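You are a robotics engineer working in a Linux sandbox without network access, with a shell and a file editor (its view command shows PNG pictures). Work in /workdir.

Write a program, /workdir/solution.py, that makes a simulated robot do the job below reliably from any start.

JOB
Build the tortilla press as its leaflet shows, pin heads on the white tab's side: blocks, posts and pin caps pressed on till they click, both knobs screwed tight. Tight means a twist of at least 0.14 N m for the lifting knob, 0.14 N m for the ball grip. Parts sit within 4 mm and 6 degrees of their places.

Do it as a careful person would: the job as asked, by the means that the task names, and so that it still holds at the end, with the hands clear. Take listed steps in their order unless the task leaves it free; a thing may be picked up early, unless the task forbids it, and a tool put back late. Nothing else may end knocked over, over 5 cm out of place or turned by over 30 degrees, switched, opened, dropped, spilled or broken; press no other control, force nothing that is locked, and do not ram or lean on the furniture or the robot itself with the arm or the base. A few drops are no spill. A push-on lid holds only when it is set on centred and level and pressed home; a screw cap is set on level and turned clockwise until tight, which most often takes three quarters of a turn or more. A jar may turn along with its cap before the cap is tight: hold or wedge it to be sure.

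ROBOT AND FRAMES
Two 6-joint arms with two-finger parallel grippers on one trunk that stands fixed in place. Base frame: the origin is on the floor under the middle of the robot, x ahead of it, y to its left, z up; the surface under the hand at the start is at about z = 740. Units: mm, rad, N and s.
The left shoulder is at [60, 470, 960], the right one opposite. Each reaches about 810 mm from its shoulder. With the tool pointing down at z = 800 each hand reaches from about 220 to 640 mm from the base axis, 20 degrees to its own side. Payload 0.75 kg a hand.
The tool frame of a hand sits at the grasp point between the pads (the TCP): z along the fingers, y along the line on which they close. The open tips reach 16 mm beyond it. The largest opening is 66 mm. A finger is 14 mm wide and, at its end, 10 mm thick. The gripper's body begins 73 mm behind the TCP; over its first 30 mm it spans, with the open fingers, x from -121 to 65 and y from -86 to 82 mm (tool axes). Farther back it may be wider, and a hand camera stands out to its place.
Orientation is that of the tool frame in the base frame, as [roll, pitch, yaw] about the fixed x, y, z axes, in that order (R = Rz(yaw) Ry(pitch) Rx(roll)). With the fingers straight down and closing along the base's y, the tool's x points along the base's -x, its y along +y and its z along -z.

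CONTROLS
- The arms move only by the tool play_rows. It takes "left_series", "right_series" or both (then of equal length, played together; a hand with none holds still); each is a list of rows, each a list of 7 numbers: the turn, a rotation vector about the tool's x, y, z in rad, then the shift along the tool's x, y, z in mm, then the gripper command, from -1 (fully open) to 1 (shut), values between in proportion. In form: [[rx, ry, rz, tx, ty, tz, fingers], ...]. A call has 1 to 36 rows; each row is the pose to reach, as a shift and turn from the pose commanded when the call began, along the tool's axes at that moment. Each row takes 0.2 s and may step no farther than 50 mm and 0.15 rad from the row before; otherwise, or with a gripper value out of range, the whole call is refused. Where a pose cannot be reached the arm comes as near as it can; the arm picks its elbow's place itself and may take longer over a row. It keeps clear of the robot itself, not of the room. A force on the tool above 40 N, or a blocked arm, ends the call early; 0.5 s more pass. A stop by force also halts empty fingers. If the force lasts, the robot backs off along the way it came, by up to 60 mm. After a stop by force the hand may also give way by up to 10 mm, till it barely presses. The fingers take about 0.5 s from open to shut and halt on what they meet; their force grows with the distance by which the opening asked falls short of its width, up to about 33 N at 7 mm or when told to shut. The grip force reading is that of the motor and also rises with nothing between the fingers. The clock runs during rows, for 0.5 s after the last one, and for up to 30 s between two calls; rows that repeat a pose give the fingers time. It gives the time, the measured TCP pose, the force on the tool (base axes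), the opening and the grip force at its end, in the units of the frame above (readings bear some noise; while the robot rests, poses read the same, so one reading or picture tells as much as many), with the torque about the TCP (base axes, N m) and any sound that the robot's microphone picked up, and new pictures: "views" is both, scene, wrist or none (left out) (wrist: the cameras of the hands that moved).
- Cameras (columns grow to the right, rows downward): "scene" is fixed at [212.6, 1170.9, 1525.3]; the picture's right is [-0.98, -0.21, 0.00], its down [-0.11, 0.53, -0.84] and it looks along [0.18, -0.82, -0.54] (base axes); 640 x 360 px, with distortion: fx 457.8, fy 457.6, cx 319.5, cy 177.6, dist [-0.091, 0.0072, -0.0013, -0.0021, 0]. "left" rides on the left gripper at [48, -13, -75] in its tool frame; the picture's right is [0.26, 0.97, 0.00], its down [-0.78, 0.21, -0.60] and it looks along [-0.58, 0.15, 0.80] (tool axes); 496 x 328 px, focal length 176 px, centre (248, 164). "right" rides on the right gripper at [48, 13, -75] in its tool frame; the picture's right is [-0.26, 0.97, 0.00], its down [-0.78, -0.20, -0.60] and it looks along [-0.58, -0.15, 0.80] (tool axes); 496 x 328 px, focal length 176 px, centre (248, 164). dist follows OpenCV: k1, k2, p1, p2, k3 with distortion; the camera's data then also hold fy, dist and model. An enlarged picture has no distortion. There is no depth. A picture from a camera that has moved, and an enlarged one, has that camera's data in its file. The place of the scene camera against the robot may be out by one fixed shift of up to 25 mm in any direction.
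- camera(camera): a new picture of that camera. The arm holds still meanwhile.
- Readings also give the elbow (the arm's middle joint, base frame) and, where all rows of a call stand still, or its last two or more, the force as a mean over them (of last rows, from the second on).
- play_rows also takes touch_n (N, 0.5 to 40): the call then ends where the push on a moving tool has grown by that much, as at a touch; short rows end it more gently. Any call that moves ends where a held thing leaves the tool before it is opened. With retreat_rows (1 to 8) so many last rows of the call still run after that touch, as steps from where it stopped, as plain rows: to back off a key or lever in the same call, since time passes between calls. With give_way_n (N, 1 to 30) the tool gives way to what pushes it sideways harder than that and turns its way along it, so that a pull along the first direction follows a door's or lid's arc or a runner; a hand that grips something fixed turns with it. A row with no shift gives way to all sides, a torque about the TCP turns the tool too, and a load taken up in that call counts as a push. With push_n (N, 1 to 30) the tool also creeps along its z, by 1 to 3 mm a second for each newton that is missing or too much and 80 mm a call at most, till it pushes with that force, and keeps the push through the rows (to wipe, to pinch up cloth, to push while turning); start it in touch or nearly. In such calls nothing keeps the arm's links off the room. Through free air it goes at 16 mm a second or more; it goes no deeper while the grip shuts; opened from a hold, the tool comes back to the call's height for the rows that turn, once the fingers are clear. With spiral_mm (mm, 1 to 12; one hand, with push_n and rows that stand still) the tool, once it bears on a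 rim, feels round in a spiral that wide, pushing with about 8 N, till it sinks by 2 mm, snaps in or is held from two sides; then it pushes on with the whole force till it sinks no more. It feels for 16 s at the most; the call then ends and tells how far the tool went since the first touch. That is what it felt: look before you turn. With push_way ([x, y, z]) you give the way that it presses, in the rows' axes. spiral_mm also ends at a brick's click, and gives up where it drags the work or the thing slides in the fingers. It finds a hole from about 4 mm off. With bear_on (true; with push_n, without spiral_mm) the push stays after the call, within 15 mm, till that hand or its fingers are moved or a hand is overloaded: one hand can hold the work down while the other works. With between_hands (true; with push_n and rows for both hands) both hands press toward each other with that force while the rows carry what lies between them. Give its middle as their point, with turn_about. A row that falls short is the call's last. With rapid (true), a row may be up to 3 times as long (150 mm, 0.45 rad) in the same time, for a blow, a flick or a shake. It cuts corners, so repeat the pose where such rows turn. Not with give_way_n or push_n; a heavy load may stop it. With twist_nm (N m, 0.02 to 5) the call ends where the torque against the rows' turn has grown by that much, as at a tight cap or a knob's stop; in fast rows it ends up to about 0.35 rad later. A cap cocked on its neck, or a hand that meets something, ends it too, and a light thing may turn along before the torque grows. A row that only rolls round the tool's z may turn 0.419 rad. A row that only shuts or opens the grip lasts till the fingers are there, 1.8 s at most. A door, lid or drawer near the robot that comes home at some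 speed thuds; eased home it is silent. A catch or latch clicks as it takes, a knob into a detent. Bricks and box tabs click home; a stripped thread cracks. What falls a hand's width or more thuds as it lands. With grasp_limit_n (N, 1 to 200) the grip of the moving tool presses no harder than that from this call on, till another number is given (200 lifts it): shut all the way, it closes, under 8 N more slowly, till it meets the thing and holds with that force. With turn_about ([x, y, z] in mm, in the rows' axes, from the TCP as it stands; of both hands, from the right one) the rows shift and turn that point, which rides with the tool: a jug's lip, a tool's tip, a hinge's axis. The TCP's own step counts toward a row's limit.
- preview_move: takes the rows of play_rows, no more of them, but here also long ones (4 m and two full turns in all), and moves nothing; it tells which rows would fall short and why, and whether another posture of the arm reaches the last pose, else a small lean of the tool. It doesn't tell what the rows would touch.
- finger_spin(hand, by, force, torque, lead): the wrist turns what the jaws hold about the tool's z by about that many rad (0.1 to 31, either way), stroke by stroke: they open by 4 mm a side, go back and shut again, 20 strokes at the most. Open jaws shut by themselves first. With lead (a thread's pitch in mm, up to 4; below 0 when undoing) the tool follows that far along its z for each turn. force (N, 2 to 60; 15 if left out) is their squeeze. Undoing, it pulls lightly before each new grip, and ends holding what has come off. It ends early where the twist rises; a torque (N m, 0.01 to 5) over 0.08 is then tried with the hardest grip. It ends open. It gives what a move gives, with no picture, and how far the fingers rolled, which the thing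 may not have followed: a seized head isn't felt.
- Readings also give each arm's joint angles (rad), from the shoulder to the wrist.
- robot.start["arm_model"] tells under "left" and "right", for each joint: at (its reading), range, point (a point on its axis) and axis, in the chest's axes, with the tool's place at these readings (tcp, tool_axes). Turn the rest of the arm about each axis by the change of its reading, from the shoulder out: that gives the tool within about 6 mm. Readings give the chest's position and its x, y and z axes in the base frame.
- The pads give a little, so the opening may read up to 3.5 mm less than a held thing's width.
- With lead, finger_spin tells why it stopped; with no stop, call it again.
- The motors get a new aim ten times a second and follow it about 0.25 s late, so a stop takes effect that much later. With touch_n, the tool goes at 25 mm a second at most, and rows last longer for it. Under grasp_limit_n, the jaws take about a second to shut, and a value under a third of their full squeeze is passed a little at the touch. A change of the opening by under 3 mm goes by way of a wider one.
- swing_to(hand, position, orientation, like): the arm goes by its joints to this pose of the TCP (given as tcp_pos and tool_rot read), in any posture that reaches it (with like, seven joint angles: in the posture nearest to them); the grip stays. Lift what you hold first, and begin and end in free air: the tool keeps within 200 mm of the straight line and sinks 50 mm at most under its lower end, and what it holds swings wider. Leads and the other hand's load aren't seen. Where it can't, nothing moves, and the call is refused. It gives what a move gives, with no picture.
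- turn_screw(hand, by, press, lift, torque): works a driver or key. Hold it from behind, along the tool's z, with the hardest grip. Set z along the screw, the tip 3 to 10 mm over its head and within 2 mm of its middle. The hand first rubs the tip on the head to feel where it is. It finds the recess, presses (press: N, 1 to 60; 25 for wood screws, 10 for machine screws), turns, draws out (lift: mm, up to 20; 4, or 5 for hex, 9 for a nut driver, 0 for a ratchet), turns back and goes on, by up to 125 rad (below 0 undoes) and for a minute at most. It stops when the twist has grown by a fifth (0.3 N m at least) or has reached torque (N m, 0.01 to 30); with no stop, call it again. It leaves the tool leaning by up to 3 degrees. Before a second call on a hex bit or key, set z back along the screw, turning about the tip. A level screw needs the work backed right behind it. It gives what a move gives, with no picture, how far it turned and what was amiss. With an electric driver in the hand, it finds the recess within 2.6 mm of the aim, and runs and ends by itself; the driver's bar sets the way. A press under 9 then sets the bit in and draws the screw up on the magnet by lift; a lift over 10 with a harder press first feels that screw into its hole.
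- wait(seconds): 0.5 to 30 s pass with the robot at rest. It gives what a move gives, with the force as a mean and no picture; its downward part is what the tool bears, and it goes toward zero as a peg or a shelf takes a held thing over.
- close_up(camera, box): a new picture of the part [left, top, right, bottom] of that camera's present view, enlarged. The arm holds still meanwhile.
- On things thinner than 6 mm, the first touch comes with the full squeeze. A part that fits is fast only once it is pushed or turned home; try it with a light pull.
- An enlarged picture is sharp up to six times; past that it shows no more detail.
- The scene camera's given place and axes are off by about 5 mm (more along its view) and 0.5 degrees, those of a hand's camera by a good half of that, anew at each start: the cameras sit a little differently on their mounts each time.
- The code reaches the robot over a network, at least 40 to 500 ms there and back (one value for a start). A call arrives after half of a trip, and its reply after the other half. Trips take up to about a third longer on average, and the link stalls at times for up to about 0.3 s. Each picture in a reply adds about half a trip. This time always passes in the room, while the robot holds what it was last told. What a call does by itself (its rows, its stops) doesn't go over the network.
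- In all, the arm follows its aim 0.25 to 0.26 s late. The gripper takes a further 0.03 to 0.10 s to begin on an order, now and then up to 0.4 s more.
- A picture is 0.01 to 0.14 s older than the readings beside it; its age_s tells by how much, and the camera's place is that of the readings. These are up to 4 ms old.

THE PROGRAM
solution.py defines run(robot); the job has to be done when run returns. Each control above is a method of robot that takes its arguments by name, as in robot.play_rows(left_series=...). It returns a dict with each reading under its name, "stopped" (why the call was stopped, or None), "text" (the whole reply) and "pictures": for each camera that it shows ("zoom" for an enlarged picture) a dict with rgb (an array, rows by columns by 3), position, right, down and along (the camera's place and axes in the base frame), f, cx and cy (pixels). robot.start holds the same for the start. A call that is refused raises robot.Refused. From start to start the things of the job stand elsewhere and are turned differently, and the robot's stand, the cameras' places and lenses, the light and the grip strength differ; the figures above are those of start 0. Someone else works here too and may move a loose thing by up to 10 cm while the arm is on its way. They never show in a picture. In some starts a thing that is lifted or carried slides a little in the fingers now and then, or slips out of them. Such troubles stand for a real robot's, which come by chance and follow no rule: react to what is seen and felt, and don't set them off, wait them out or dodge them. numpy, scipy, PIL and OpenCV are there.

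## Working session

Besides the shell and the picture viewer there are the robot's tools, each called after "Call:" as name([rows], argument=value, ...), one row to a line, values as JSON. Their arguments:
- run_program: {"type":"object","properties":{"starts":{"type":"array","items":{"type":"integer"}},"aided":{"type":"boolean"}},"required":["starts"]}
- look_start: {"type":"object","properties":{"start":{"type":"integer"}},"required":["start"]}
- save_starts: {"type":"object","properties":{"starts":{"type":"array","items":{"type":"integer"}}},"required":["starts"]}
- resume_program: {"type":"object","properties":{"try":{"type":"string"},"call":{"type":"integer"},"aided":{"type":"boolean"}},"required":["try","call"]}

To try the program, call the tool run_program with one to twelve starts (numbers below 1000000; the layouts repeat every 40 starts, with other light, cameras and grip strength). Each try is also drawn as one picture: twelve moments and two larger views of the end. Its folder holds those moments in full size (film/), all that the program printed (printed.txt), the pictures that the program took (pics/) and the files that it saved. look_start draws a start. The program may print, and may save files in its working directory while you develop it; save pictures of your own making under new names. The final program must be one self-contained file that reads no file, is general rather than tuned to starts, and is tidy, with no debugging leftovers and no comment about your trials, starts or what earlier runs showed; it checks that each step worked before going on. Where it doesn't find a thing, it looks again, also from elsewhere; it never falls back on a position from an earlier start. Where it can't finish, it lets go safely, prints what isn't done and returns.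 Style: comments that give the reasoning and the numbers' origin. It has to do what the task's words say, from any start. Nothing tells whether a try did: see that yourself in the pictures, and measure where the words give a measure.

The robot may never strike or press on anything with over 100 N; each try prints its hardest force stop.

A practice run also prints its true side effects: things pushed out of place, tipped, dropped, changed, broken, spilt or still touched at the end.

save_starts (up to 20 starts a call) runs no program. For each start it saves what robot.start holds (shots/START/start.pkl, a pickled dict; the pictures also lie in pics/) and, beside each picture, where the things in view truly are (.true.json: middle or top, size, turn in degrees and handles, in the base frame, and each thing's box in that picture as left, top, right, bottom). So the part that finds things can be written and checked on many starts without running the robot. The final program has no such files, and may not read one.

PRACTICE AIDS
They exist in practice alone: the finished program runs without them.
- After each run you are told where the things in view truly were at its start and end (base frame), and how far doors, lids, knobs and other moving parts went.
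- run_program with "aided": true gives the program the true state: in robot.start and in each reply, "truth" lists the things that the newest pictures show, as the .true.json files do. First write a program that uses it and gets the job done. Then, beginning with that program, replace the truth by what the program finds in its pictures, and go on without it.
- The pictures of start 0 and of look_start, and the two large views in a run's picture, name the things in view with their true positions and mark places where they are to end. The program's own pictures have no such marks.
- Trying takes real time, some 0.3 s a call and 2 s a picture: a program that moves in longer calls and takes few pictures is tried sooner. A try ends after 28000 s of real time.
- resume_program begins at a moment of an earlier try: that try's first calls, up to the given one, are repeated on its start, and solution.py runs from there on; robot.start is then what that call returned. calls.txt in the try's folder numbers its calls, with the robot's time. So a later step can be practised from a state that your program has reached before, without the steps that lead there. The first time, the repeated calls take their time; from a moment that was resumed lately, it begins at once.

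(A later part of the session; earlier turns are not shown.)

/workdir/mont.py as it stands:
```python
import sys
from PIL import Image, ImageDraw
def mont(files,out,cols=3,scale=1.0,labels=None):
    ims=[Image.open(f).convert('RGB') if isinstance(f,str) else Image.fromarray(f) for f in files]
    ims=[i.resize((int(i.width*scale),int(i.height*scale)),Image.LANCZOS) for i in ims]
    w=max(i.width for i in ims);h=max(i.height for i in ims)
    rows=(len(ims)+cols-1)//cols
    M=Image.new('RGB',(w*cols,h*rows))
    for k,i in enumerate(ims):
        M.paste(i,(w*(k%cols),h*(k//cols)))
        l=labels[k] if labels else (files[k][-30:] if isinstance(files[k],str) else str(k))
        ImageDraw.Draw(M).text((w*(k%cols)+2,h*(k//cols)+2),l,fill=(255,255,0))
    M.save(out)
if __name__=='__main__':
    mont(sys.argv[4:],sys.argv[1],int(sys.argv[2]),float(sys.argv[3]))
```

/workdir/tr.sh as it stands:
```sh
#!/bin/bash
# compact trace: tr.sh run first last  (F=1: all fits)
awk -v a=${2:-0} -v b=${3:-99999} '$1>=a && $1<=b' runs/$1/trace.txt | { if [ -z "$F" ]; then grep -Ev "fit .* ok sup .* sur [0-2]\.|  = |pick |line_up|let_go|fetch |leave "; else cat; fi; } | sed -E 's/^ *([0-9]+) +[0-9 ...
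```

```bash
cd /workdir; for r in runs/036_start* runs/038_start* runs/035_start*; do awk -v r=${r#runs/} '/#### step/{step=$5" "$6} /^ *[0-9]+ +[0-9.]+ +(enter|thread|push_home|pinch|screw|centre|lay_down|slide |SLIDE|press_again|line_up|let_go|reach|grasp)/{act=$3} /heard:.*pop/{print r, $1, step, "|", act, "|", $0; getline; print "      ", $0}' $r/trace.txt | sed -E 's/ +/ /g; s/ trim \[[^]]*\]//' | cut -c1-210; done
```

```text
036_start20 710 cap | pinch | 710 1169.7 > play_rows {} heard: snap, pop
 710 1169.7 both [('left', array([10.92, -4.54, -4.48]), array([524.4, 97.9, 827.6])), ('right', array([-5.3 , -6.89, 0.32]), array([462.4, 23.2, 825.8]))] miss [-0.6 -0. 1.7] turn [-0.1 -0.5 0. ]
036_start22 528 cap | reach | 528 778.3 > play_rows {} heard: pop
 528 778.3 both [('left', array([10.5, 4.3, -7.9]), array([400.7, 251.8, 763.7])), ('right', array([ -8.8, -17.6, -1.8]), array([386.8, -21.7, 769.4]))]
036_start22 765 knob ball | screw | 765 1146.6 > play_rows {'grasp_limit_n': 8.0} heard: pop, pop
 765 1146.6 roll q6 0.43 cmd 0.42 twist 0.06 gap 29.5 z 857.4 F [-2.4 2.5 1. ]
036_start23 630 cap | pinch | 630 1244.1 > play_rows {} heard: pop
 630 1244.1 fingers left 20.6 gap 20.5
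036_start25 509 pin lever | enter | 509 737.6 > play_rows {} heard: pop
 509 737.6 glide left [437.7 334.9 828. ]z[-0.06 -0. -1. ] left [ 0.1 -0.3 -0. ] F [ 9.2 -2.8 -4.3] miss [ -0.3 -0. -34. ] turn [0. 0. 0.1]
036_start25 548 pin lever | reach | 548 797.7 > play_rows {} heard: pop
 548 797.7 glide left [420.5 333.2 822.2]z[-0.01 -0.01 -1. ] left [-1.9 -1.3 -2.4] F [ 7.7 -2.5 -1.3] 
036_start27 699 cap | pinch | 699 1248.0 > play_rows {} heard: snap, pop, pop
 699 1248.0 both [('left', array([ 7.22, -0.57, -4.85]), array([516.3, 127.8, 828.7])), ('right', array([ 7.35, 12.62, 0.68]), array([460.5, 51.7, 824.9]))] miss [-2. -1.5 1. ] turn [-0.1 -0.6 0.3]
036_start27 845 knob ball | screw | 845 1514.0 > play_rows {'grasp_limit_n': 8.0} heard: pop, pop
 845 1514.0 roll q6 0.624 cmd 0.618 twist -0.01 gap 29.6 z 857.2 F [-2.3 2.8 0.4]
036_start29 624 cap | reach | 624 1020.6 > play_rows {} heard: pop
 624 1020.6 both [('left', array([ 6.8, 8.8, -7. ]), array([381.8, 271.9, 764.9])), ('right', array([ -9.9, -18. , 4.5]), array([433.6, 7.2, 766.8]))]
038_start41 771 cap | pinch | 771 1183.5 > play_rows {} heard: snap, pop
 771 1183.5 both [('left', array([ 4.87, 0.12, -4.61]), array([525.9, 166.3, 825. ])), ('right', array([-2.27, -2.76, 0.37]), array([471.9, 85.2, 824.2]))] miss [-1.1 -0.9 0.5] turn [-0.2 -0.5 0.3]
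038_start44 604 pin lever | enter | 604 928.7 > play_rows {} heard: pop
 604 928.7 glide left [511.8 118.9 824.3]z[ 0.32 -0.29 -0.9 ] left [-0.6 -1.1 -0.7] F [ 9.9 -7. -4.3] miss [ -0.1 1.2 -17.7] turn [-0.2 -0.1 0.3]
038_start46 656 cap | pinch | 656 1154.3 > play_rows {} heard: snap, pop
 656 1154.3 both [('left', array([16.43, -5.87, -4.05]), array([527.4, 171.1, 822.5])), ('right', array([ 2.58, 3.3 , -0.04]), array([474.1, 88.2, 826.1]))] miss [-0.5 -0.8 0.6] turn [-0.1 -0.3 -0.2]
038_start46 657 cap | pinch | 657 1156.6 > play_rows {} heard: pop
 657 1156.6 both [('left', array([-7.36, 5.35, 0.7 ]), array([526.5, 172.6, 822.2])), ('right', array([-5.55, -7.67, 0.34]), array([473.4, 89.3, 826.5]))] miss [-2. -0.7 1.3] turn [-0.5 -0.7 0.3]
038_start46 810 knob ball | screw | 810 1434.1 > play_rows {'grasp_limit_n': 8.0} heard: pop, pop
 810 1434.1 roll q6 1.154 cmd 1.152 twist -0.01 gap 29.6 z 857.5 F [ 0.4 0.8 -0.2]
038_start48 315 pin plate | enter | 315 494.2 > play_rows {} heard: pop
 315 494.2 glide left [452.7 27. 790.1]z[ 0.44 -0.01 -0.9 ] left [-1.9 -0.2 -3.1] F [ 6.9 -10.3 -3.7] miss [ -0.7 -3.7 -58.9] turn [-0.4 -0.1 0.3]
038_start48 408 pin plate | enter | 408 643.0 > play_rows {} heard: pop
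 408 643.0 glide left [433.2 25.4 788.5]z[ 0.43 -0.02 -0.9 ] left [-0.7 -1.1 0.2] F [ 7.1 -11.5 -5.9] miss [ 1.1 0.4 -45.3] turn [-0.1 -0.2 0.2]
038_start48 975 cap | pinch | 975 1656.5 > play_rows {} heard: pop, pop
 975 1656.5 both [('right', array([-11.55, -6.53, 2.12]), array([291.6, 133. , 822.8])), ('left', array([15.12, 2.09, 1.64]), array([387.8, 169.9, 824.7]))] miss [6.4 0.4 4. ] turn [ 0.3 0.2 -0.5]
038_start50 756 cap | pinch | 756 1329.8 > play_rows {} heard: pop, snap
 756 1329.8 both [('left', array([ 3.28, 0.79, -4.02]), array([556.2, 119.8, 821.5])), ('right', array([ -6.28, -10.67, -0.95]), array([499.1, 38. , 825. ]))] miss [-0.3 0.2 0.9] turn [0.1 0.1 0. ]
038_start50 757 cap | pinch | 757 1331.9 > play_rows {} heard: pop
 757 1331.9 both [('left', array([17.21, -5.91, -4.31]), array([558. , 120.3, 822. ])), ('right', array([1.68, 2.79, 0.96]), array([501.4, 39.3, 826. ]))] miss [1. 0.1 2.3] turn [ 0.3 0.2 -0.3]
038_start50 926 knob ball | screw | 926 1608.7 > play_rows {'grasp_limit_n': 8.0} heard: pop, pop
 926 1608.7 roll q6 1.214 cmd 1.206 twist 0.11 gap 29.2 z 856.9 F [ 0.5 -0.7 0.4]
038_start55 437 knob knob | screw | 437 642.0 > play_rows {'grasp_limit_n': 200} heard: pop
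 437 642.0 roll q6 0.435 cmd 0.423 twist 0.16 gap 23.0 z 805.1 F [-2.2 3.1 4. ]
038_start65 678 cap | reach | 678 1223.9 > play_rows {} heard: pop, pop
 679 1223.9 fit base ok sup 0.87 sur 2.0 det 0.76 n 329 d [0.3 0.8 1. ] [-0.4 -0.4 0.1] sd [0.14 0.21 0.37] [0.1 0.2 0.1]
038_start66 548 cap | reach | 548 878.3 > play_rows {} heard: pop
 548 878.3 both [('left', array([ 7.4, 6.1, -7.9]), array([346.2, 279.7, 764.4])), ('right', array([ -7. , -16.5, 1.7]), array([377.8, 12.4, 770. ]))]
038_start66 693 cap | pinch | 693 1150.4 > play_rows {} heard: snap, pop
 693 1150.4 both [('left', array([-1.76, 4.45, 0.91]), array([469.6, 99.9, 824.5])), ('right', array([-5.5 , -6.38, -0.07]), array([424.7, 12.8, 825.3]))] miss [1.2 1.3 0.6] turn [ 0.1 0.2 -0.2]
038_start66 696 cap | pinch | 696 1155.4 > play_rows {} heard: pop
 696 1155.4 glide right [417.7 2.6 823.7]z[-0.01 0.67 -0.74] left [ 1.9 -2.5 0. ] F [ 5.8 5.8 -5.8] 
038_start98 482 pin lever | enter | 482 809.4 > play_rows {} heard: pop
 482 809.4 glide left [322.1 182.6 821.7]z[ 0.4 0. -0.92] left [4.1 2.2 0.5] F [-7.6 7.3 2.6] miss [ 2.2 1. -60.1] turn [-0.3 0. -0.2]awk: fatal: cannot open file `runs/035_start54/trace.txt' for reading: No such file or directory
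awk: fatal: cannot open file `runs/035_start58/trace.txt' for reading: No such file or directory
```

```bash
cd /workdir; for r in runs/036_start* runs/038_start*; do echo "$r $(grep -c ' SLIDE' $r/trace.txt) $(grep 'TROUBLE' $r/trace.txt | sed -E "s/.*Trouble\(.([^)]*).\).*/\1/" | sort | uniq -c | sed -E 's/ +/ /g' | tr '\n' ';' | cut -c1-260)"; done; for x in "036_start22 515 535" "036_start29 612 632" "038_start66 536 555"; do echo == $x; W=330 ./tr.sh $x | grep -A40 SLIDE | grep 'SLIDE\|both\|heard\|TROU\|close_in' | sed -E 's/array//g; s/np.float64//g'; done
```

```text
runs/036_start20 1  1 the block is not where it was;
runs/036_start21 1  1 the disc is not in its recess;
runs/036_start22 1  1 the press has slipped from between the hands;
runs/036_start23 1 
runs/036_start24 0  1 the arm was stopped: stopped in row 1 (left han; 1 the disc is not in its recess;
runs/036_start25 1 
runs/036_start26 0  8 can't find the plate, ball;
runs/036_start27 1  1 the post has slid in the fingers;
runs/036_start28 1  1 the base is not where it was; 1 the knob is not where it was; 1 the rest is not where it was;
runs/036_start29 1 
runs/038_start41 1  1 the lever has slid in the fingers; 1 the lever is not where it was; 1 the lever slipped out of the fingers;
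runs/038_start44 2  1 the plate is not where it was;
runs/038_start46 1  1 the plate is not where it was;
runs/038_start47 0  1 the lever can't be seen in the fingers; 1 the lever is not where it was; 1 the lever slipped out of the fingers; 1 the plate is not where it was;
runs/038_start48 2  1 the arm was stopped: stopped in row 3 (right han; 2 the base is not where it was; 1 the press has slipped from between the hands;
runs/038_start49 1  1 the fingers missed the lever; 1 the lever has slid in the fingers;
runs/038_start50 1  1 the post can't be seen in the fingers;
runs/038_start52 0  8 can't find the ball;
runs/038_start55 1 
runs/038_start65 1  2 the base is not where it was; 6 the fingers missed the lever;
runs/038_start66 2  1 the press has slipped from between the hands;
runs/038_start98 0  2 the base is not where it was; 1 the block is not where it was; 1 the short pin is not in its holes; 4 the short pin is not where it was; 1 there is no room to slide the press to where the hands can work on it;
== 036_start22 515 535
515 SLIDE to [401.9 106.7] -43.9 via [391.9 116.7] [('left',([-127.,58.,22]),([0.,0.,-1]),(0.0)),('right',([128.,-60.,23]),([-0.12,0.21,-0.97]),(0.1))]
518 close_in left [449.2 261.3 764.5] None 0.6/0.8/0.3 [0.3 -0.9 0.5] F [-7.2 4.5 2.4]
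520 close_in left [449.1 260.2 764.5] None 1.0/0.4/0.5 [-0.9 -0.3 -0.4] F [-6.5 4.2 2.4]
523 close_in right [312.4 -9 765] None 1.3/1.4/0.3 [0.2 1.4 1.3] F [-3.3 -7.7 3]
525 close_in right [312.5 -8 765] None 0.2/0.0/0.2 [-0.2 0 -0.2] F [-4.2 -8.1 1.6]
526 both [('left',([4.2,10.7,2.9]),([447.7,248.5,764])),('right',([-10.2,-19.9,0.9]),([312.4,5.8,766.1]))]
527 both [('left',([14 ,3.7,-5.9]),([427.8,256.5,763.5])),('right',([-0.1,1.1,-8.3]),([352.8,-8.5,767.2]))]
528 > play_rows {} heard: pop
528 both [('left',([10.5,4.3,-7.9]),([400.7,251.8,763.7])),('right',([-8.8,-17.6,-1.8]),([386.8,-21.7,769.4]))]
529 both [('left',([9 ,5.6,-8.2]),([377.8,247 ,764.6])),('right',([-6 ,-15.6,1]),([413.6,-21.2,768.6]))]
530 both [('left',([5.4,6 ,-10.9]),([356.7,231.5,766.1])),('right',([-6.2,-16.4,1.8]),([444.7,-19.2,766.5]))]
531 both [('left',([4 ,-3.4,-5.4]),([348 ,240 ,766.2])),('right',([9.4,10.9,-5.8]),([453.4,-29.3,766.5]))]
531 #### TROUBLE Trouble('the press has slipped from between the hands') slide:385 < slide_press:430 < cap:444
== 036_start29 612 632
== 038_start66 536 555
```

```bash
cd /workdir; for r in runs/036_start* runs/038_start*; do echo == $r; awk '/ SLIDE/{on=1} on&&/review|TROUBLE/{on=0} on' $r/trace.txt | grep 'SLIDE\|both\|heard' | sed -E "s/array//g; s/np.float64//g; s/^ *([0-9]+) +[0-9.]+ +/\1 /; s/ +/ /g; s/\[ /[/g; s/[()']//g; s/\.[0-9]([], ])/\1/g; s/\.([], ])/\1/g; s/, /,/g; s/left,/L/; s/right,/R/; s/both //" | awk '/SLIDE/{print; next} /heard/{printf "POP "; next} {match($0,/L\[[^]]*\],\[[^]]*\]/); l=substr($0,RSTART,RLENGTH); match($0,/R\[[^]]*\],\[[^]]*\]/); r=substr($0,RSTART,RLENGTH); n=split(l,a,/[][,]/); m=split(r,b,/[][,]/); printf "%d/%d ", a[n-1]-740, b[m-1]-740} END{print ""}' | cut -c1-260; done
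```

```text
== runs/036_start20
614 SLIDE to [434 127] -41 via [404 117] [L[-127,-58,22],[0,0,-1],0,R[125,-63,23],[0 ,0.47,-0.88],0]
26/27 28/30 27/28 26/28 27/27 28/27 
== runs/036_start21
636 SLIDE to [446 140] -35 via [446 160] [L[-127,-58,22],[0,0,-1],0,R[128,-52,23],[0 ,0.67,-0.74],1]
24/28 25/28 26/27 27/28 27/27 27/23 27/23 28/22 
== runs/036_start22
515 SLIDE to [401 106] -43 via [391 116] [L[-127,58,22],[0,0,-1],0,R[128,-60,23],[-0.12,0.21,-0.97],0]
24/26 23/27 POP 23/29 24/28 26/26 26/26 
== runs/036_start23
526 SLIDE to [401 100] -57 via [376 110] [L[-127,-58,22],[0,0,-1],0,R[128,-59,23],[-0.21,0.12,-0.97],0]
24/25 26/28 26/28 25/26 25/26 26/26 
== runs/036_start24

== runs/036_start25
784 SLIDE to [391 153] 136 via [386 193] [L[129,-49,23],[-0.23,0.41,-0.88],0,R[-129,62,23],[0.23,-0.41,-0.88],0]
23/27 24/27 24/27 24/27 24/28 25/27 26/25 26/24 
== runs/036_start26

== runs/036_start27
600 SLIDE to [427 148] -36 via [427 158] [L[-127,-58,22],[0,0,-1],0,R[125,-50,23],[0 ,0.47,-0.88],0]
24/27 24/28 24/29 26/28 26/27 26/27 
== runs/036_start28
570 SLIDE to [370 50 ] -87 via [375 160 ] [L[-127,-58,22],[0,0,-1],0,R[129,-58,23],[-0.47,0 ,-0.88],0]
24/28 26/24 26/24 26/25 26/26 26/26 26/26 27/24 
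== runs/036_start29
607 SLIDE to [396 121] -51 via [411 171] [L[-127,58,22],[0,0,-1],0,R[130,-47,23],[-0.41,0.23,-0.88],0]
23/26 23/27 24/27 24/27 24/27 POP 24/26 25/26 26/26 
== runs/038_start41
682 SLIDE to [427 185] -31 via [412 145] [L[-125,-60,23],[0 ,0.24,-0.97],0,R[128,-52,23],[0 ,0.67,-0.74],1]
25/27 26/28 27/29 27/29 28/28 28/26 27/25 27/26 
== runs/038_start44
275 SLIDE to [414 85] 43 via [414 125] [L[124,60,23],[0 ,-0.24,-0.97],0,R[-128,59,23],[0.21,-0.12,-0.97],0]
25/27 26/28 26/27 26/28 24/28 24/27 25/27 25/27 656 SLIDE to [411 51] 45 via [411 71] [L[128,59,23],[-0.21,-0.12,-0.97],0,R[-127,58,22],[0,0,-1],0]
25/25 23/26 23/26 20/25 
== runs/038_start46
559 SLIDE to [429 187] -30 via [404 147] [L[-127,-58,22],[0,0,-1],0,R[126,-65,23],[0 ,0.67,-0.74],1]
24/27 25/28 25/28 26/29 26/29 27/28 27/26 26/29 
== runs/038_start47

== runs/038_start48
796 SLIDE to [367 61] 105 via [357 91] [L[128,-59,23],[-0.21,0.12,-0.97],0,R[-128,-58,23],[0.47,-0 ,-0.88],0]
25/29 29/38 30/38 830 SLIDE to [370 56] 112 via [355 76] [L[130,-47,23],[-0.41,0.23,-0.88],0,R[-131,-3,23],[0.58,0.33,-0.74],0]
24/24 25/27 25/26 26/26 27/26 28/25 
== runs/038_start49
586 SLIDE to [407 138] -28 via [417 128] [L[-127,-58,22],[0,0,-1],0,R[125,-63,23],[0 ,0.47,-0.88],0]
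25/27 25/27 25/29 25/29 26/28 26/27 26/25 27/25 
== runs/038_start50
669 SLIDE to [458 132] -31 via [453 122] [L[-124,-60,23],[0 ,0.24,-0.97],0,R[125,-63,23],[0 ,0.47,-0.88],1]
26/27 26/28 28/29 28/29 28/28 27/26 29/28 
== runs/038_start52

== runs/038_start55
620 SLIDE to [314 -30 ] -84 via [314 150 ] [L[-127,58,22],[0,0,-1],0,R[129,58,23],[-0.47,0 ,-0.88],0]
24/28 24/24 24/25 25/27 25/26 26/25 26/25 26/25 26/23 
== runs/038_start65
671 SLIDE to [350 10] 96 via [350 210] [L[130,-47,23],[-0.41,0.23,-0.88],0,R[-129,0,23],[0.67,-0 ,-0.74],1]
POP 24/28 25/26 25/26 25/34 26/36 26/37 26/36 27/35 27/34 29/33 
== runs/038_start66
534 SLIDE to [361 126] -30 via [356 146] [L[-127,58,22],[0,0,-1],0,R[129,-49,23],[-0.23,0.41,-0.88],0]
23/27 23/27 23/28 POP 24/30 25/28 26/26 26/27 621 SLIDE to [365 111] -28 via [360 121] [L[-127,58,22],[0,0,-1],0,R[129,-49,23],[-0.23,0.41,-0.88],0]
24/24 26/25 25/25 25/26 
== runs/038_start98
```

```bash
cd /workdir; cat dev/mock.py | head -120; for n in 4r4 4r22 25r25 15r15; do echo == $n; grep -v 'fit \|close_in\|glide\|travel' /tmp/mock/$n.txt | grep -B6 -m1 TROUBLE | cut -c1-220; grep SLIDE /tmp/mock/$n.txt | cut -c1-200; done
```

```text
"""A kinematic stand-in for the robot, with perfect sight: finds slips of the pen and planning failures."""
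import sys; sys.path.insert(0,'/workdir/dev')
from harness import *
from prog import *
from scipy.spatial.transform import Rotation
class Refused(Exception): pass
class Mock:
    Refused=Refused
    def __init__(s,n): s.start=pickle.load(open(f'/workdir/shots/{n}/start.pkl','rb')); s.r={k:v for k,v in s.start.items() if k!='pictures'}; s.cmd={}; s.done=set(); s.turned=0; s.width=0
    def play_rows(s,**k):
        r=dict(s.r,text='',stopped=None)
        for a in S.world.arms:
            rows=k.get(a.side+'_series')
            if not rows: continue
            assert len(rows)<=36; R=np.array([[0]*6+[0]]+rows)
            T=[nudged(a.command,np.r_[x[3:6],x[:3]]) for x in R]
            for A,B in zip(T,T[1:]):
                d=own_difference(A,B); assert np.linalg.norm(d[:3])<=50 and (np.linalg.norm(d[3:])<=.15 or np.abs(d[:5]).max()<1e-4 and abs(d[5])<.419),d
            c=a.angles(T[-1]); q=c-a.sag(c); q=c-a.sag(q)-(2*a.ways-1)*Posture(a,q).friction()
            if 'slide' in [x.name for x in traceback.extract_stack()] and sum('series' in x for x in k)==2: q=a.last_path[-1]
            t=Posture(a,q).tool
            for x in T:
                c=a.angles(x)
                if c[2]<.25 or abs(c[5])>3.1 or abs(c[3])>2.05 or c[4]>2.2: log('OUT OF REACH',a.side,x[:3,3],c); break
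            r[a.side+'_tcp_pos']=t[:3,3]; r[a.side+'_tool_rot']=Rotation.from_matrix(t[:3,:3]).as_euler('xyz')
            names=[x.name for x in traceback.extract_stack()]
            r[a.side+'_finger_gap']=a.opening if a.opening else (S.width-.5 if a.held or 'grasp' in names or 'screw' in names or 'centre' in names else 0)
            r[a.side+'_torque']=[0,0,0]; r[a.side+'_wrist_force']=[0,0,0]
            if 'screw' in names:
                if S.screwing.turned>6.28*THREADS[S.screwing.kind]: r[a.side+'_torque']=[0,0,.3]
            f=a.fitting
            if f and f.part not in s.done and a.held is f.part and (f.part.kind in('block','post') and f.short()<2 or sum('series' in x for x in k)==2): s.done.add(f.part); r['text']='heard: snap'
        r['clock']=s.r['clock']+.2*len(next(v for x,v in k.items() if 'series' in x))+.6; s.r=r; return r
    def close_up(s,camera,box): return dict(pictures=dict(zoom=s.start['pictures'][camera]),text='')
if __name__=='__main__':
    World.see=lambda *a,**k:True; World.find_fingers=lambda *a:True
    def survey(J): cheat(J,n); a=J.world.arms[1]; a.tint=table_tint(a.shoot().rgb); J.finder.find_corner(a); relocate(J); print('corner',J.world.corner,'base',J.base.pose[:2,3]); J.surveyed=True
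    def scatter(J,seed):
        rng=np.random.default_rng(seed); w=J.world; big=[t for t in w.things if t.kind in NOMINAL]
        old=np.round(np.mean([t.middle[:2]-NOMINAL[t.kind] for t in big],0)/50)*50
        while True:
            c=np.array([rng.choice([200,250,250,300]),rng.choice([-300,-250,-250,-200,-150,-100])],float)
            far=lambda p: min(np.linalg.norm(p[:2]-a.shoulder[:2]) for a in w.arms)
            if all(far(t.middle+np.r_[c-old,0])<705 for t in w.things if t.root in big): break
        w.corner[:]=c
        for t in big: t.place.value=moved(t.place.value,np.r_[c-old,0])
        done=[]; dist=w.distances(big)
        for t in w.things:
            if t.holder is None and t not in big:
                while True:
                    p=np.r_[c+rng.uniform((30,25),(420,450)),TABLE]
                    if far(p)<705 and dist(p)>t.shape.reach*0+42 and all(np.linalg.norm(p-q)>52 for q in done): break
                done.append(p); t.place.value=frame(rot(rng.uniform(-3.14,3.14)*Z),p)
        log('layout',[(t.kind,t.middle[:2].round()) for t in w.things])
    NOMINAL=dict(rest=(275,140),base=(145,362),lever=(300,370),disc=(300,615),plate=(115,620))
    def relocate(J):
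        if 'r' in name: return scatter(J,int(name.split('r')[1]))
        if ':' in name:
            d=np.array(eval(name.split(':')[1]))-J.world.corner; J.world.corner[:]+=d
            for t in J.world.things:
                if t.holder is None: t.place.value=moved(t.place.value,np.r_[d,0])
    Job.survey=survey; trace_all()
    g=Hands.come_down
    def come_down(self,*a): S.width=a[-1]; return g(self,*a)
    Hands.come_down=come_down
    cm=Arm.commands
    def commands(self,path,*a): self.last_path=path; return cm(self,path,*a)
    Arm.commands=commands
    h=Hands.screw
    def screw(self,part): S.screwing=part; return h(self,part)
    Hands.screw=screw
    os.makedirs('/tmp/mock',exist_ok=True)
    for name in sys.argv[1:]:
        n=int(name.split(':')[0].split('r')[0])
        S.truth={}; S.world=None; S.n=0; S.log=open(f'/tmp/mock/{name}.txt','w',buffering=1); t=time.time()
        try: run(Proxy(Mock(n))); print(name,S.n,round(S.clock),'cpu',round(time.time()-t),flush=True)
        except Exception: print(n); traceback.print_exc(limit=-5)
== 4r4
 291  641.6 straighten  plate 3.50
 291  641.6 straighten  lever 4.50
 291  641.6 slide_press  (Capping Placing)
 291  641.6  slide  base8 (Capping Placing)
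 291  641.6   !! Trouble('there is no room to slide the press to where the hands can work on it') 
 291  641.6  !! Trouble('there is no room to slide the press to where the hands can work on it') 
 291  641.6 #### TROUBLE Trouble('there is no room to slide the press to where the hands can work on it') slide:404 < slide_press:421 < cap:450
 242  520.8  SLIDE to [388. 239.] 113.0 via [408. 259.] [('left', array([130., -47.,  23.]), array([-0.41,  0.23, -0.88]), np.float64(0.2)), ('right', array([-132.,   61.,   23.]), array([ 0.58, -0.33
== 4r22
 164  378.8   = left
 164  378.8  = left
 164  378.8 reviewed plate hole [0. 0.] tail [0. 0.] base [458.  69.] 33.0
 164  378.8 #### step knob knob plate
 164  378.8 straighten  plate 3.50
 164  378.8 plan knob18 inf
 164  378.8 #### TROUBLE Trouble('no hand can take the knob to its place') fetch:164 < bring:206 < knob:386
 116  259.4  SLIDE to [458.  69.] 33.0 via [458. 129.] [('left', array([128.,  59.,  23.]), array([-0.21, -0.12, -0.97]), np.float64(0.2)), ('right', array([-128.,   58.,   23.]), array([ 0.47, -0.  ,
== 25r25
 174  391.8   = left
 174  391.8  = left
 174  391.8 reviewed plate hole [0. 0.] tail [0. 0.] base [480.  13.] 36.0
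 174  391.8 #### step knob knob plate
 174  391.8 straighten  plate 3.50
 174  391.8 plan knob18 inf
 174  391.8 #### TROUBLE Trouble('no hand can take the knob to its place') fetch:164 < bring:206 < knob:386
 125  275.4  SLIDE to [480.  13.] 36.0 via [480.  53.] [('left', array([124.,  60.,  23.]), array([ 0.  , -0.24, -0.97]), np.float64(0.1)), ('right', array([-128.,   59.,   23.]), array([ 0.21, -0.12,
== 15r15
   9   15.2 line_up  Fitting
  11   20.4 enter  Fitting 6
  15   27.0   > play_rows {} heard: snap
  16   28.0 fingers left 23.5 gap 23.5
  17   30.2 #### step upright 1
  17   30.2 plan block15 inf
  17   30.2 #### TROUBLE Trouble('no hand can take the block to its place') fetch:164 < bring:206 < upright:215
```

```bash
cd /workdir; W=200 F=1 ./tr.sh 038_start47 454 468 | grep -v '= \|^[0-9]* pick\|fetch'; W=200 ./tr.sh 038_start47 469 500 | grep -v 'overlook\|withdraw\|travel\|FAIL' ; for s in 41 49; do echo == $s; awk '/step lever/{on=1} /step pin lever/{on=0} on' runs/038_start$s/trace.txt | grep 'plan\|TROUBLE\|grasp\|fingers' | cut -c1-200 | head -14; done; grep layout /tmp/mock/15r15.txt | sed 's/array//g'
```

```text
454 fit long pin ok sup 0.77 sur 2.1 det 0.50 n 51 d [-0.6 3.3 -1.2] [0.5 0.3 -0]
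454 reviewed plate hole [0.4 0.8] tail [0.4 0.4] base [421.5 111.3] -92.2
454 #### step lever
454 straighten plate 2.50
454 plan lever12 0.7 left width 20 0.4/12 > 0.1/12 [422 121.8 802] cpu 0.4
454 grasp lever12 Hold
454 travel left [559.8 150.3 815.6]
456 fit lever ok sup 0.91 sur 3.2 det 0.00 n 400 d [3 0.4 -2.5] [0.6 -0.1 0.1]
457 close_in left [560.1 149 783.4] None 2.5/-3.1/0.4 [0.4 -2.4 3.1] F [-12.6 6.5 2.6]
458 fit lever FAIL sup 0.74 sur 7.1 det 0.00 n 400 d [4.9 1.1 -3.5] [0.7 0.4 0.2]
459 fit lever ok sup 0.67 sur 3.5 det 0.00 n 400 d [4.5 0.6 -2.2] [0.2 0.5 0.2]
461 close_in left [560.9 145.4 783.1] None 0.7/3.1/0.5 1.2/0.5/0.2 [-1.2 0.2 -0.5] F [-0.6 -0.7 3.1]
462 glide left [560.9 145.4 760.1] left [-0.4 -0.7 -0.7] F [0 -1 3.1] 
463 fingers left 0 gap 19.0
464 glide left [560.6 146.2 789.2] left [1.8 -0.4 2.4] F [4.9 -2.7 -5.6] 
465 fit lever FAIL sup 0.21 sur 4.3 det 0.00 n 400 d [0.4 0.8 0.5] [1.6 1.1 1.3]
466 fit lever FAIL sup 0.37 sur 5.5 det 0.00 n 207 d [-0 1.6 -19.1] [1.7 -30.1 0.4]
467 fit lever best 14/21 sup 0.50 sur 4.6 det 0.00 n 228 d [0.6 2 -8.1] [0.1 -9.2 0.6]
467 recover 
467 withdraw left
468 > play_rows {} stopped in row 1 (left hand): the held thing left the tool; the commanded pose is now the measured one
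468 !! Trouble('the lever slipped out of the fingers') 
468 !! Trouble('the lever slipped out of the fingers') 
468 recover 
468 withdraw left
469 glide left [559.2 146.3 849.1] left [0.3 -0.4 2.7] F [1.9 -2 -4.4] 
469 look_again lever12
469 lose lever12
469 search fallen=True
474 fit lever best 0/2 sup 0.81 sur 1.5 det 0.76 n 367 d [-1.8 1.6 -1] [0.5 -0.1 1]
475 FOUND lever [559.4 178.9 755.6] [559.5 179 739.8] yaw -87.2
475 review 
478 gap_at_head left long pin19
479 reviewed plate hole [0.6 0.9] tail [0.6 0.5] base [422.5 112.4] -92.0
479 #### step lever
479 straighten plate 2.50
479 plan lever12 1.1 left width 20 0.4/24 > 0.3/24 [423 122.9 802.1] cpu 0.5
479 grasp lever12 Hold
482 !! Trouble('the lever is not where it was') 
482 #### TROUBLE Trouble('the lever is not where it was') spot:67 < come_down:81 < straddle:93 < grasp:98 < pick:113 < fetch:166 < bring:206 < lever:265
482 recover 
483 glide left [560.6 151.3 875.6] left [-0.9 -1.4 1.5] F [0.7 -0.4 -4.9] 
483 look_again lever12
485 search fallen=True
485 review 
488 gap_at_head left long pin19
489 reviewed plate hole [0.5 1] tail [0.5 0.4] base [422.5 112.5] -92.0
489 #### step lever
489 straighten plate 2.50
489 plan lever12 1.2 left width 20 0.6/1 > 0.3/0 [423 123 802.1] cpu 0.4
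489 grasp lever12 Hold
492 close_in left [559.8 188.1 782.3] None 2.0/-3.4/0.5 [0.4 -1.9 3.4] F [-11.1 6.3 1.8]
494 close_in left [559.8 187.3 782.5] None 0.9/-0.2/0.1 [-0.1 -0.9 0.2] F [-7.9 3.4 2.2]
495 glide left [559.8 187.3 759.5] left [-0.9 -0 -2.5] F [0.6 0.8 3.1] 
496 fingers left 0 gap 19.1
497 #### TROUBLE Trouble('the lever slipped out of the fingers') play:370 < play:222 < glide:283 < rise:58 < pick:115 < fetch:166 < bring:206 < lever:265
497 recover 
498 > play_rows {} stopped in row 1 (left hand): the held thing left the tool; the commanded pose is now the measured one
498 !! Trouble('the arm was stopped: stopped in row 1 (left hand): the held thing left the tool; the commanded pose is now the measured one') 
498 !! Trouble('the arm was stopped: stopped in row 1 (left hand): the held thing left the tool; the commanded pose is now the measured one') 
498 recover 
499 glide left [562.3 186.6 854.2] left [-0.7 1.2 0.2] F [4.8 -2 -4.7] 
499 look_again lever12
499 lose lever12
499 search fallen=True
== 41
 495  763.6   fingers left 0 gap 29.9
 496  764.9   fingers left 39.9 gap 40.0
 500  769.3 plan lever12 1.4 left width 20  0.8/24 > 0.3/24 [398.  116.8 801.9]z[0. 0. 1.] True cpu 0.2
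 500  769.3 grasp  lever12 Hold
 503  773.0 #### TROUBLE Trouble('the lever is not where it was') spot:67 < come_down:81 < straddle:93 < grasp:98 < pick:113 < fetch:166 < bring:206 < lever:265
 523  800.2   fingers left 0 gap 29.8
 524  801.5   fingers left 39.8 gap 40.0
 528  806.0 plan lever12 7.4 left width 20 slant 5.3/25 > 1.0/12 [398.1 116.8 801.9]z[0. 0. 1.] True cpu 0.6
 528  806.0 grasp  lever12 Hold
 535  818.3  fingers left 0 gap 20.4
 540  820.1 #### TROUBLE Trouble('the lever has slid in the fingers') check_load:150 < pick:116 < fetch:166 < bring:206 < lever:265
 547  832.2    fingers left 31.1 gap 31.1
 553  837.9 plan lever12 1.8 left width 20  0.7/24 > 0.6/24 [398.2 116.4 802. ]z[0. 0. 1.] True cpu 0.2
 553  837.9 grasp  lever12 Hold
== 49
 422  595.5 plan lever12 3.1 left width 20 slant 2.8/25 > 0.1/12 [426.9 128.5 802.3]z[-0. -0.  1.] True cpu 0.4
 422  595.5 grasp  lever12 Hold
 429  608.9  fingers left 0 gap 22.4
 429  608.9  !! Trouble('the fingers missed the lever') 
 429  608.9 #### TROUBLE Trouble('the fingers missed the lever') grasp:101 < pick:113 < fetch:166 < bring:206 < lever:265
 430  610.0   fingers left 30.4 gap 30.3
 437  618.7 plan lever12 3.3 left width 20 slant 3.0/25 > 0.1/12 [427.  128.7 802.2]z[-0. -0.  1.] True cpu 0.3
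 437  618.7 grasp  lever12 Hold
 446  636.3  fingers left 0 gap 21.8
 458  647.4  !! Trouble('the lever has slid in the fingers') 
 458  647.4 #### TROUBLE Trouble('the lever has slid in the fingers') check_load:150 < look_at:230 < line_up:237 < lever:267
 466  658.4    fingers left 31.4 gap 31.7
 472  664.0 plan lever12 0.6 left width 20  0.3/12 > 0.1/12 [427.3 128.4 802.2]z[-0. -0.  1.] True cpu 0.4
 472  664.0 grasp  lever12 Hold
   2    0.0 layout [('base', ([452., 197.])), ('disc', ([606., 451.])), ('plate', ([414., 439.])), ('lever', ([576., 200.])), ('block', ([711., 207.])), ('block', ([359., -20.])), ('post', ([ 409., -108.])), ('post', ([632., 244.])), ('knob', ([479., -95.])), ('ball', ([432., -39.])), ('rest', ([575., -10.])), ('long pin', ([579.,  41.])), ('short pin', ([568.,   7.])), ('cap', ([575., -27.])), ('cap', ([575., -61.]))]
```

```bash
cd /workdir; R=runs/038_start47; ls $R/ov | awk -F_ '$1>=455 && $1<=498' | tr '\n' ' '
```

```text
0456_lever.jpg 0458_lever.jpg 0459_lever.jpg 0465_lever.jpg 0466_lever.jpg 0467_lever.jpg 0474_lever.jpg 0475_lever.jpg 0477_base.jpg 0478_plate.jpg 0479_longpin.jpg 0481_lever.jpg 0482_lever.jpg 0485_lever.jpg 0487_base.jpg 0488_plate.jpg 0489_longpin.jpg 0491_lever.jpg 0493_lever.jpg 
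```

```bash
cd /workdir; R=runs/038_start47/ov; python3 mont.py v/a.png 4 0.9 $R/0456_lever.jpg $R/0458_lever.jpg $R/0459_lever.jpg $R/0465_lever.jpg $R/0467_lever.jpg $R/0481_lever.jpg $R/0491_lever.jpg $R/0493_lever.jpg; W=200 F=1 ./tr.sh 038_start47 479 496 | grep 'fit lever'; for r in runs/036_start* runs/038_start*; do echo ${r#runs/} $(awk '/step lever/{on=1} /line_up/{on=0} on' $r/trace.txt | grep 'plan lever\|fit lever' | head -6 | sed -E 's/^ *[0-9]+ +[0-9.]+ +//; s/ det .* d / /; s/\] \[.*/]/; s/fit lever //; s/plan lever12//; s/\[[0-9][0-9][0-9].*//; s/ +/ /g' | tr '\n' '|') | cut -c1-230; done
```

```text
481 fit lever FAIL sup 0.89 sur 7.5 det 0.00 n 400 d [7.4 2.2 -4.9] [1.5 -0.3 -0.1]
482 fit lever FAIL sup 0.90 sur 6.0 det 0.00 n 400 d [9.6 2.2 -5.4] [1 0.2 -0.1]
485 fit lever ok sup 0.81 sur 0.7 det 0.78 n 365 d [-0.1 0.9 -0.5] [0.3 -0.1 0]
491 fit lever ok sup 0.91 sur 2.0 det 0.00 n 198 d [1.9 0.6 -1.3] [0.5 -0.2 -0.1]
493 fit lever ok sup 0.77 sur 1.7 det 0.00 n 223 d [1.1 0.1 0.1] [0.3 0.5 0.2]
036_start20 0.6 left width 20 0.3/12 > 0.1/12 |ok sup 0.92 sur 3.4 [ 2. -0.3 -2.8]|ok sup 0.87 sur 1.7 [-0.7 -0.1 1.1]|ok sup 0.92 sur 0.7 [ 0.2 0.2 -0.5]|
036_start21 0.5 left width 20 0.2/12 > 0.1/12 |ok sup 0.93 sur 4.3 [ 3.1 1. -2.4]|ok sup 0.72 sur 1.2 [-0.2 -0.2 0.6]|ok sup 0.89 sur 0.8 [-0.2 -0.2 0.2]|
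036_start22 0.7 left width 20 0.4/12 > 0.1/12 |ok sup 0.92 sur 3.9 [ 3.5 0.2 -1.1]|ok sup 0.80 sur 2.1 [-0.3 -0.4 1.5]|ok sup 0.87 sur 0.6 [0.4 0.1 0.3]|
036_start23 1.1 left width 20 0.5/24 > 0.3/24 |ok sup 0.90 sur 2.5 [ 3.2 -1.2 -0.8]|ok sup 0.84 sur 1.6 [-0.4 -0.2 -0.3]|ok sup 0.92 sur 0.6 [-0.1 -0.3 0.4]|
036_start24 2.1 left width 20 1.0/24 > 0.5/24 |ok sup 0.92 sur 0.8 [ 0.5 -0.7 -0.7]|ok sup 0.87 sur 1.4 [ 1. 0.3 -0.1]|ok sup 0.89 sur 0.6 [ 0.1 -0.1 0.5]|
036_start25 0.3 left width 20 0.2/0 > 0.1/0 |ok sup 0.94 sur 2.6 [ 1.5 0.4 -1.8]|ok sup 0.88 sur 1.1 [ 0.2 -0.1 0.1]|ok sup 0.90 sur 1.0 [ 0.5 0.1 -0.3]|
036_start26
036_start27 1.7 left width 20 slant 1.5/12 > 0.1/0 |ok sup 0.91 sur 1.8 [ 2.2 -1.1 0.4]|ok sup 0.87 sur 2.1 [ 1.3 -0. -0.5]|ok sup 0.89 sur 1.4 [ 0.5 0.1 -2.7]|
036_start28 0.3 left width 20 0.2/1 > 0.1/0 |ok sup 0.95 sur 2.0 [ 1.1 1.1 -0.7]|ok sup 0.92 sur 0.8 [-0.2 0.2 0.6]|ok sup 0.89 sur 1.7 [ 1.1 -0.2 0.8]|
036_start29 0.9 left width 20 0.6/12 > 0.1/12 |ok sup 0.90 sur 2.5 [ 2.4 0.2 -1.6]|ok sup 0.75 sur 1.3 [-0.1 -0.2 -0. ]|ok sup 0.78 sur 0.8 [ 0.2 -0.4 -0.2]|
038_start41 1.4 left width 20 0.8/24 > 0.3/24 |FAIL sup 0.02 sur 4.2 [ 0.1 -5.7 -0.4]|FAIL sup 0.02 sur 0.7 [ 0.6 -1. 0. ]|FAIL sup 0.04 sur 1.0 [-0.2 4.1 0.5]|best 0/2 sup 0.88 sur 1.5 [-0.2 4.1 -1.3]|ok sup 0.87 sur 1.2 [-0. -0.
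038_start44 1.8 left width 20 0.7/24 > 0.5/24 |ok sup 0.89 sur 3.7 [ 3.1 -0.8 -2.8]|ok sup 0.71 sur 1.9 [ 0.8 -0.4 -1. ]|ok sup 0.88 sur 0.5 [ 0.3 0.1 -0.1]|
038_start46 0.9 left width 20 0.6/12 > 0.1/12 |ok sup 0.92 sur 3.9 [ 3.5 -2. 0.9]|ok sup 0.74 sur 4.8 [ 2.8 -0.1 -0.9]|ok sup 0.80 sur 1.2 [0.6 0.4 0.3]|
038_start47 0.7 left width 20 0.4/12 > 0.1/12 |ok sup 0.91 sur 3.2 [ 3. 0.4 -2.5]|FAIL sup 0.74 sur 7.1 [ 4.9 1.1 -3.5]|ok sup 0.67 sur 3.5 [ 4.5 0.6 -2.2]|FAIL sup 0.21 sur 4.3 [0.4 0.8 0.5]|FAIL sup 0.37 sur 5.5 [ -0. 1.6 -19.1]
038_start48 2.6 left width 20 1.1/34 > 0.7/34 |ok sup 0.89 sur 3.3 [ 3.5 0.8 -0.1]|ok sup 0.80 sur 4.2 [ 1.8 0.8 -2. ]|ok sup 0.79 sur 1.5 [ 0.1 -0.3 1.3]|
038_start49 3.1 left width 20 slant 2.8/25 > 0.1/12 |ok sup 0.92 sur 1.1 [0.2 0.2 0.5]|ok sup 0.88 sur 1.3 [ 0.8 0.5 -0.3]|ok sup 0.87 sur 2.3 [-0.9 1.1 -0.2]| 3.3 left width 20 slant 3.0/25 > 0.1/12 |ok sup 0.92 sur 1.3 [0.3 0.3 
038_start50 3.1 left width 20 slant 2.9/25 > 0.1/12 |ok sup 0.92 sur 2.2 [ 1.7 -0.8 -1.2]|ok sup 0.89 sur 3.7 [ 3.7 0.1 -0.8]|ok sup 0.89 sur 3.8 [-1.2 -0.8 -6.5]|
038_start52
038_start55 0.6 left width 20 0.3/12 > 0.1/12 |ok sup 0.94 sur 2.7 [ 0.3 -2.2 -0.3]|ok sup 0.87 sur 3.8 [ 1.9 0.1 -1.7]|ok sup 0.85 sur 1.6 [-0.7 -0.1 0.5]|
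038_start65 4.4 left width 20 slant 2.4/12 > 1.0/0 |ok sup 0.88 sur 3.5 [-0.1 -0.9 -1.7]|ok sup 0.91 sur 1.8 [ 0.6 -0.3 -1. ]|ok sup 0.78 sur 2.5 [ 3. 0.2 -0.7]|
038_start66 1.6 left width 20 slant 1.5/12 > 0.1/0 |ok sup 0.96 sur 2.3 [0.7 0. 0.1]|ok sup 0.95 sur 1.5 [ 0.6 -0.2 -0.7]|ok sup 0.87 sur 1.5 [-0.9 0.2 -3.5]|
038_start98 0.4 left width 20 0.2/0 > 0.1/0 |ok sup 0.95 sur 0.6 [ 0.2 -0.5 -0.1]|ok sup 0.90 sur 1.4 [ 0.8 0. -0.6]|ok sup 0.81 sur 1.9 [0.8 0.2 1. ]|
```

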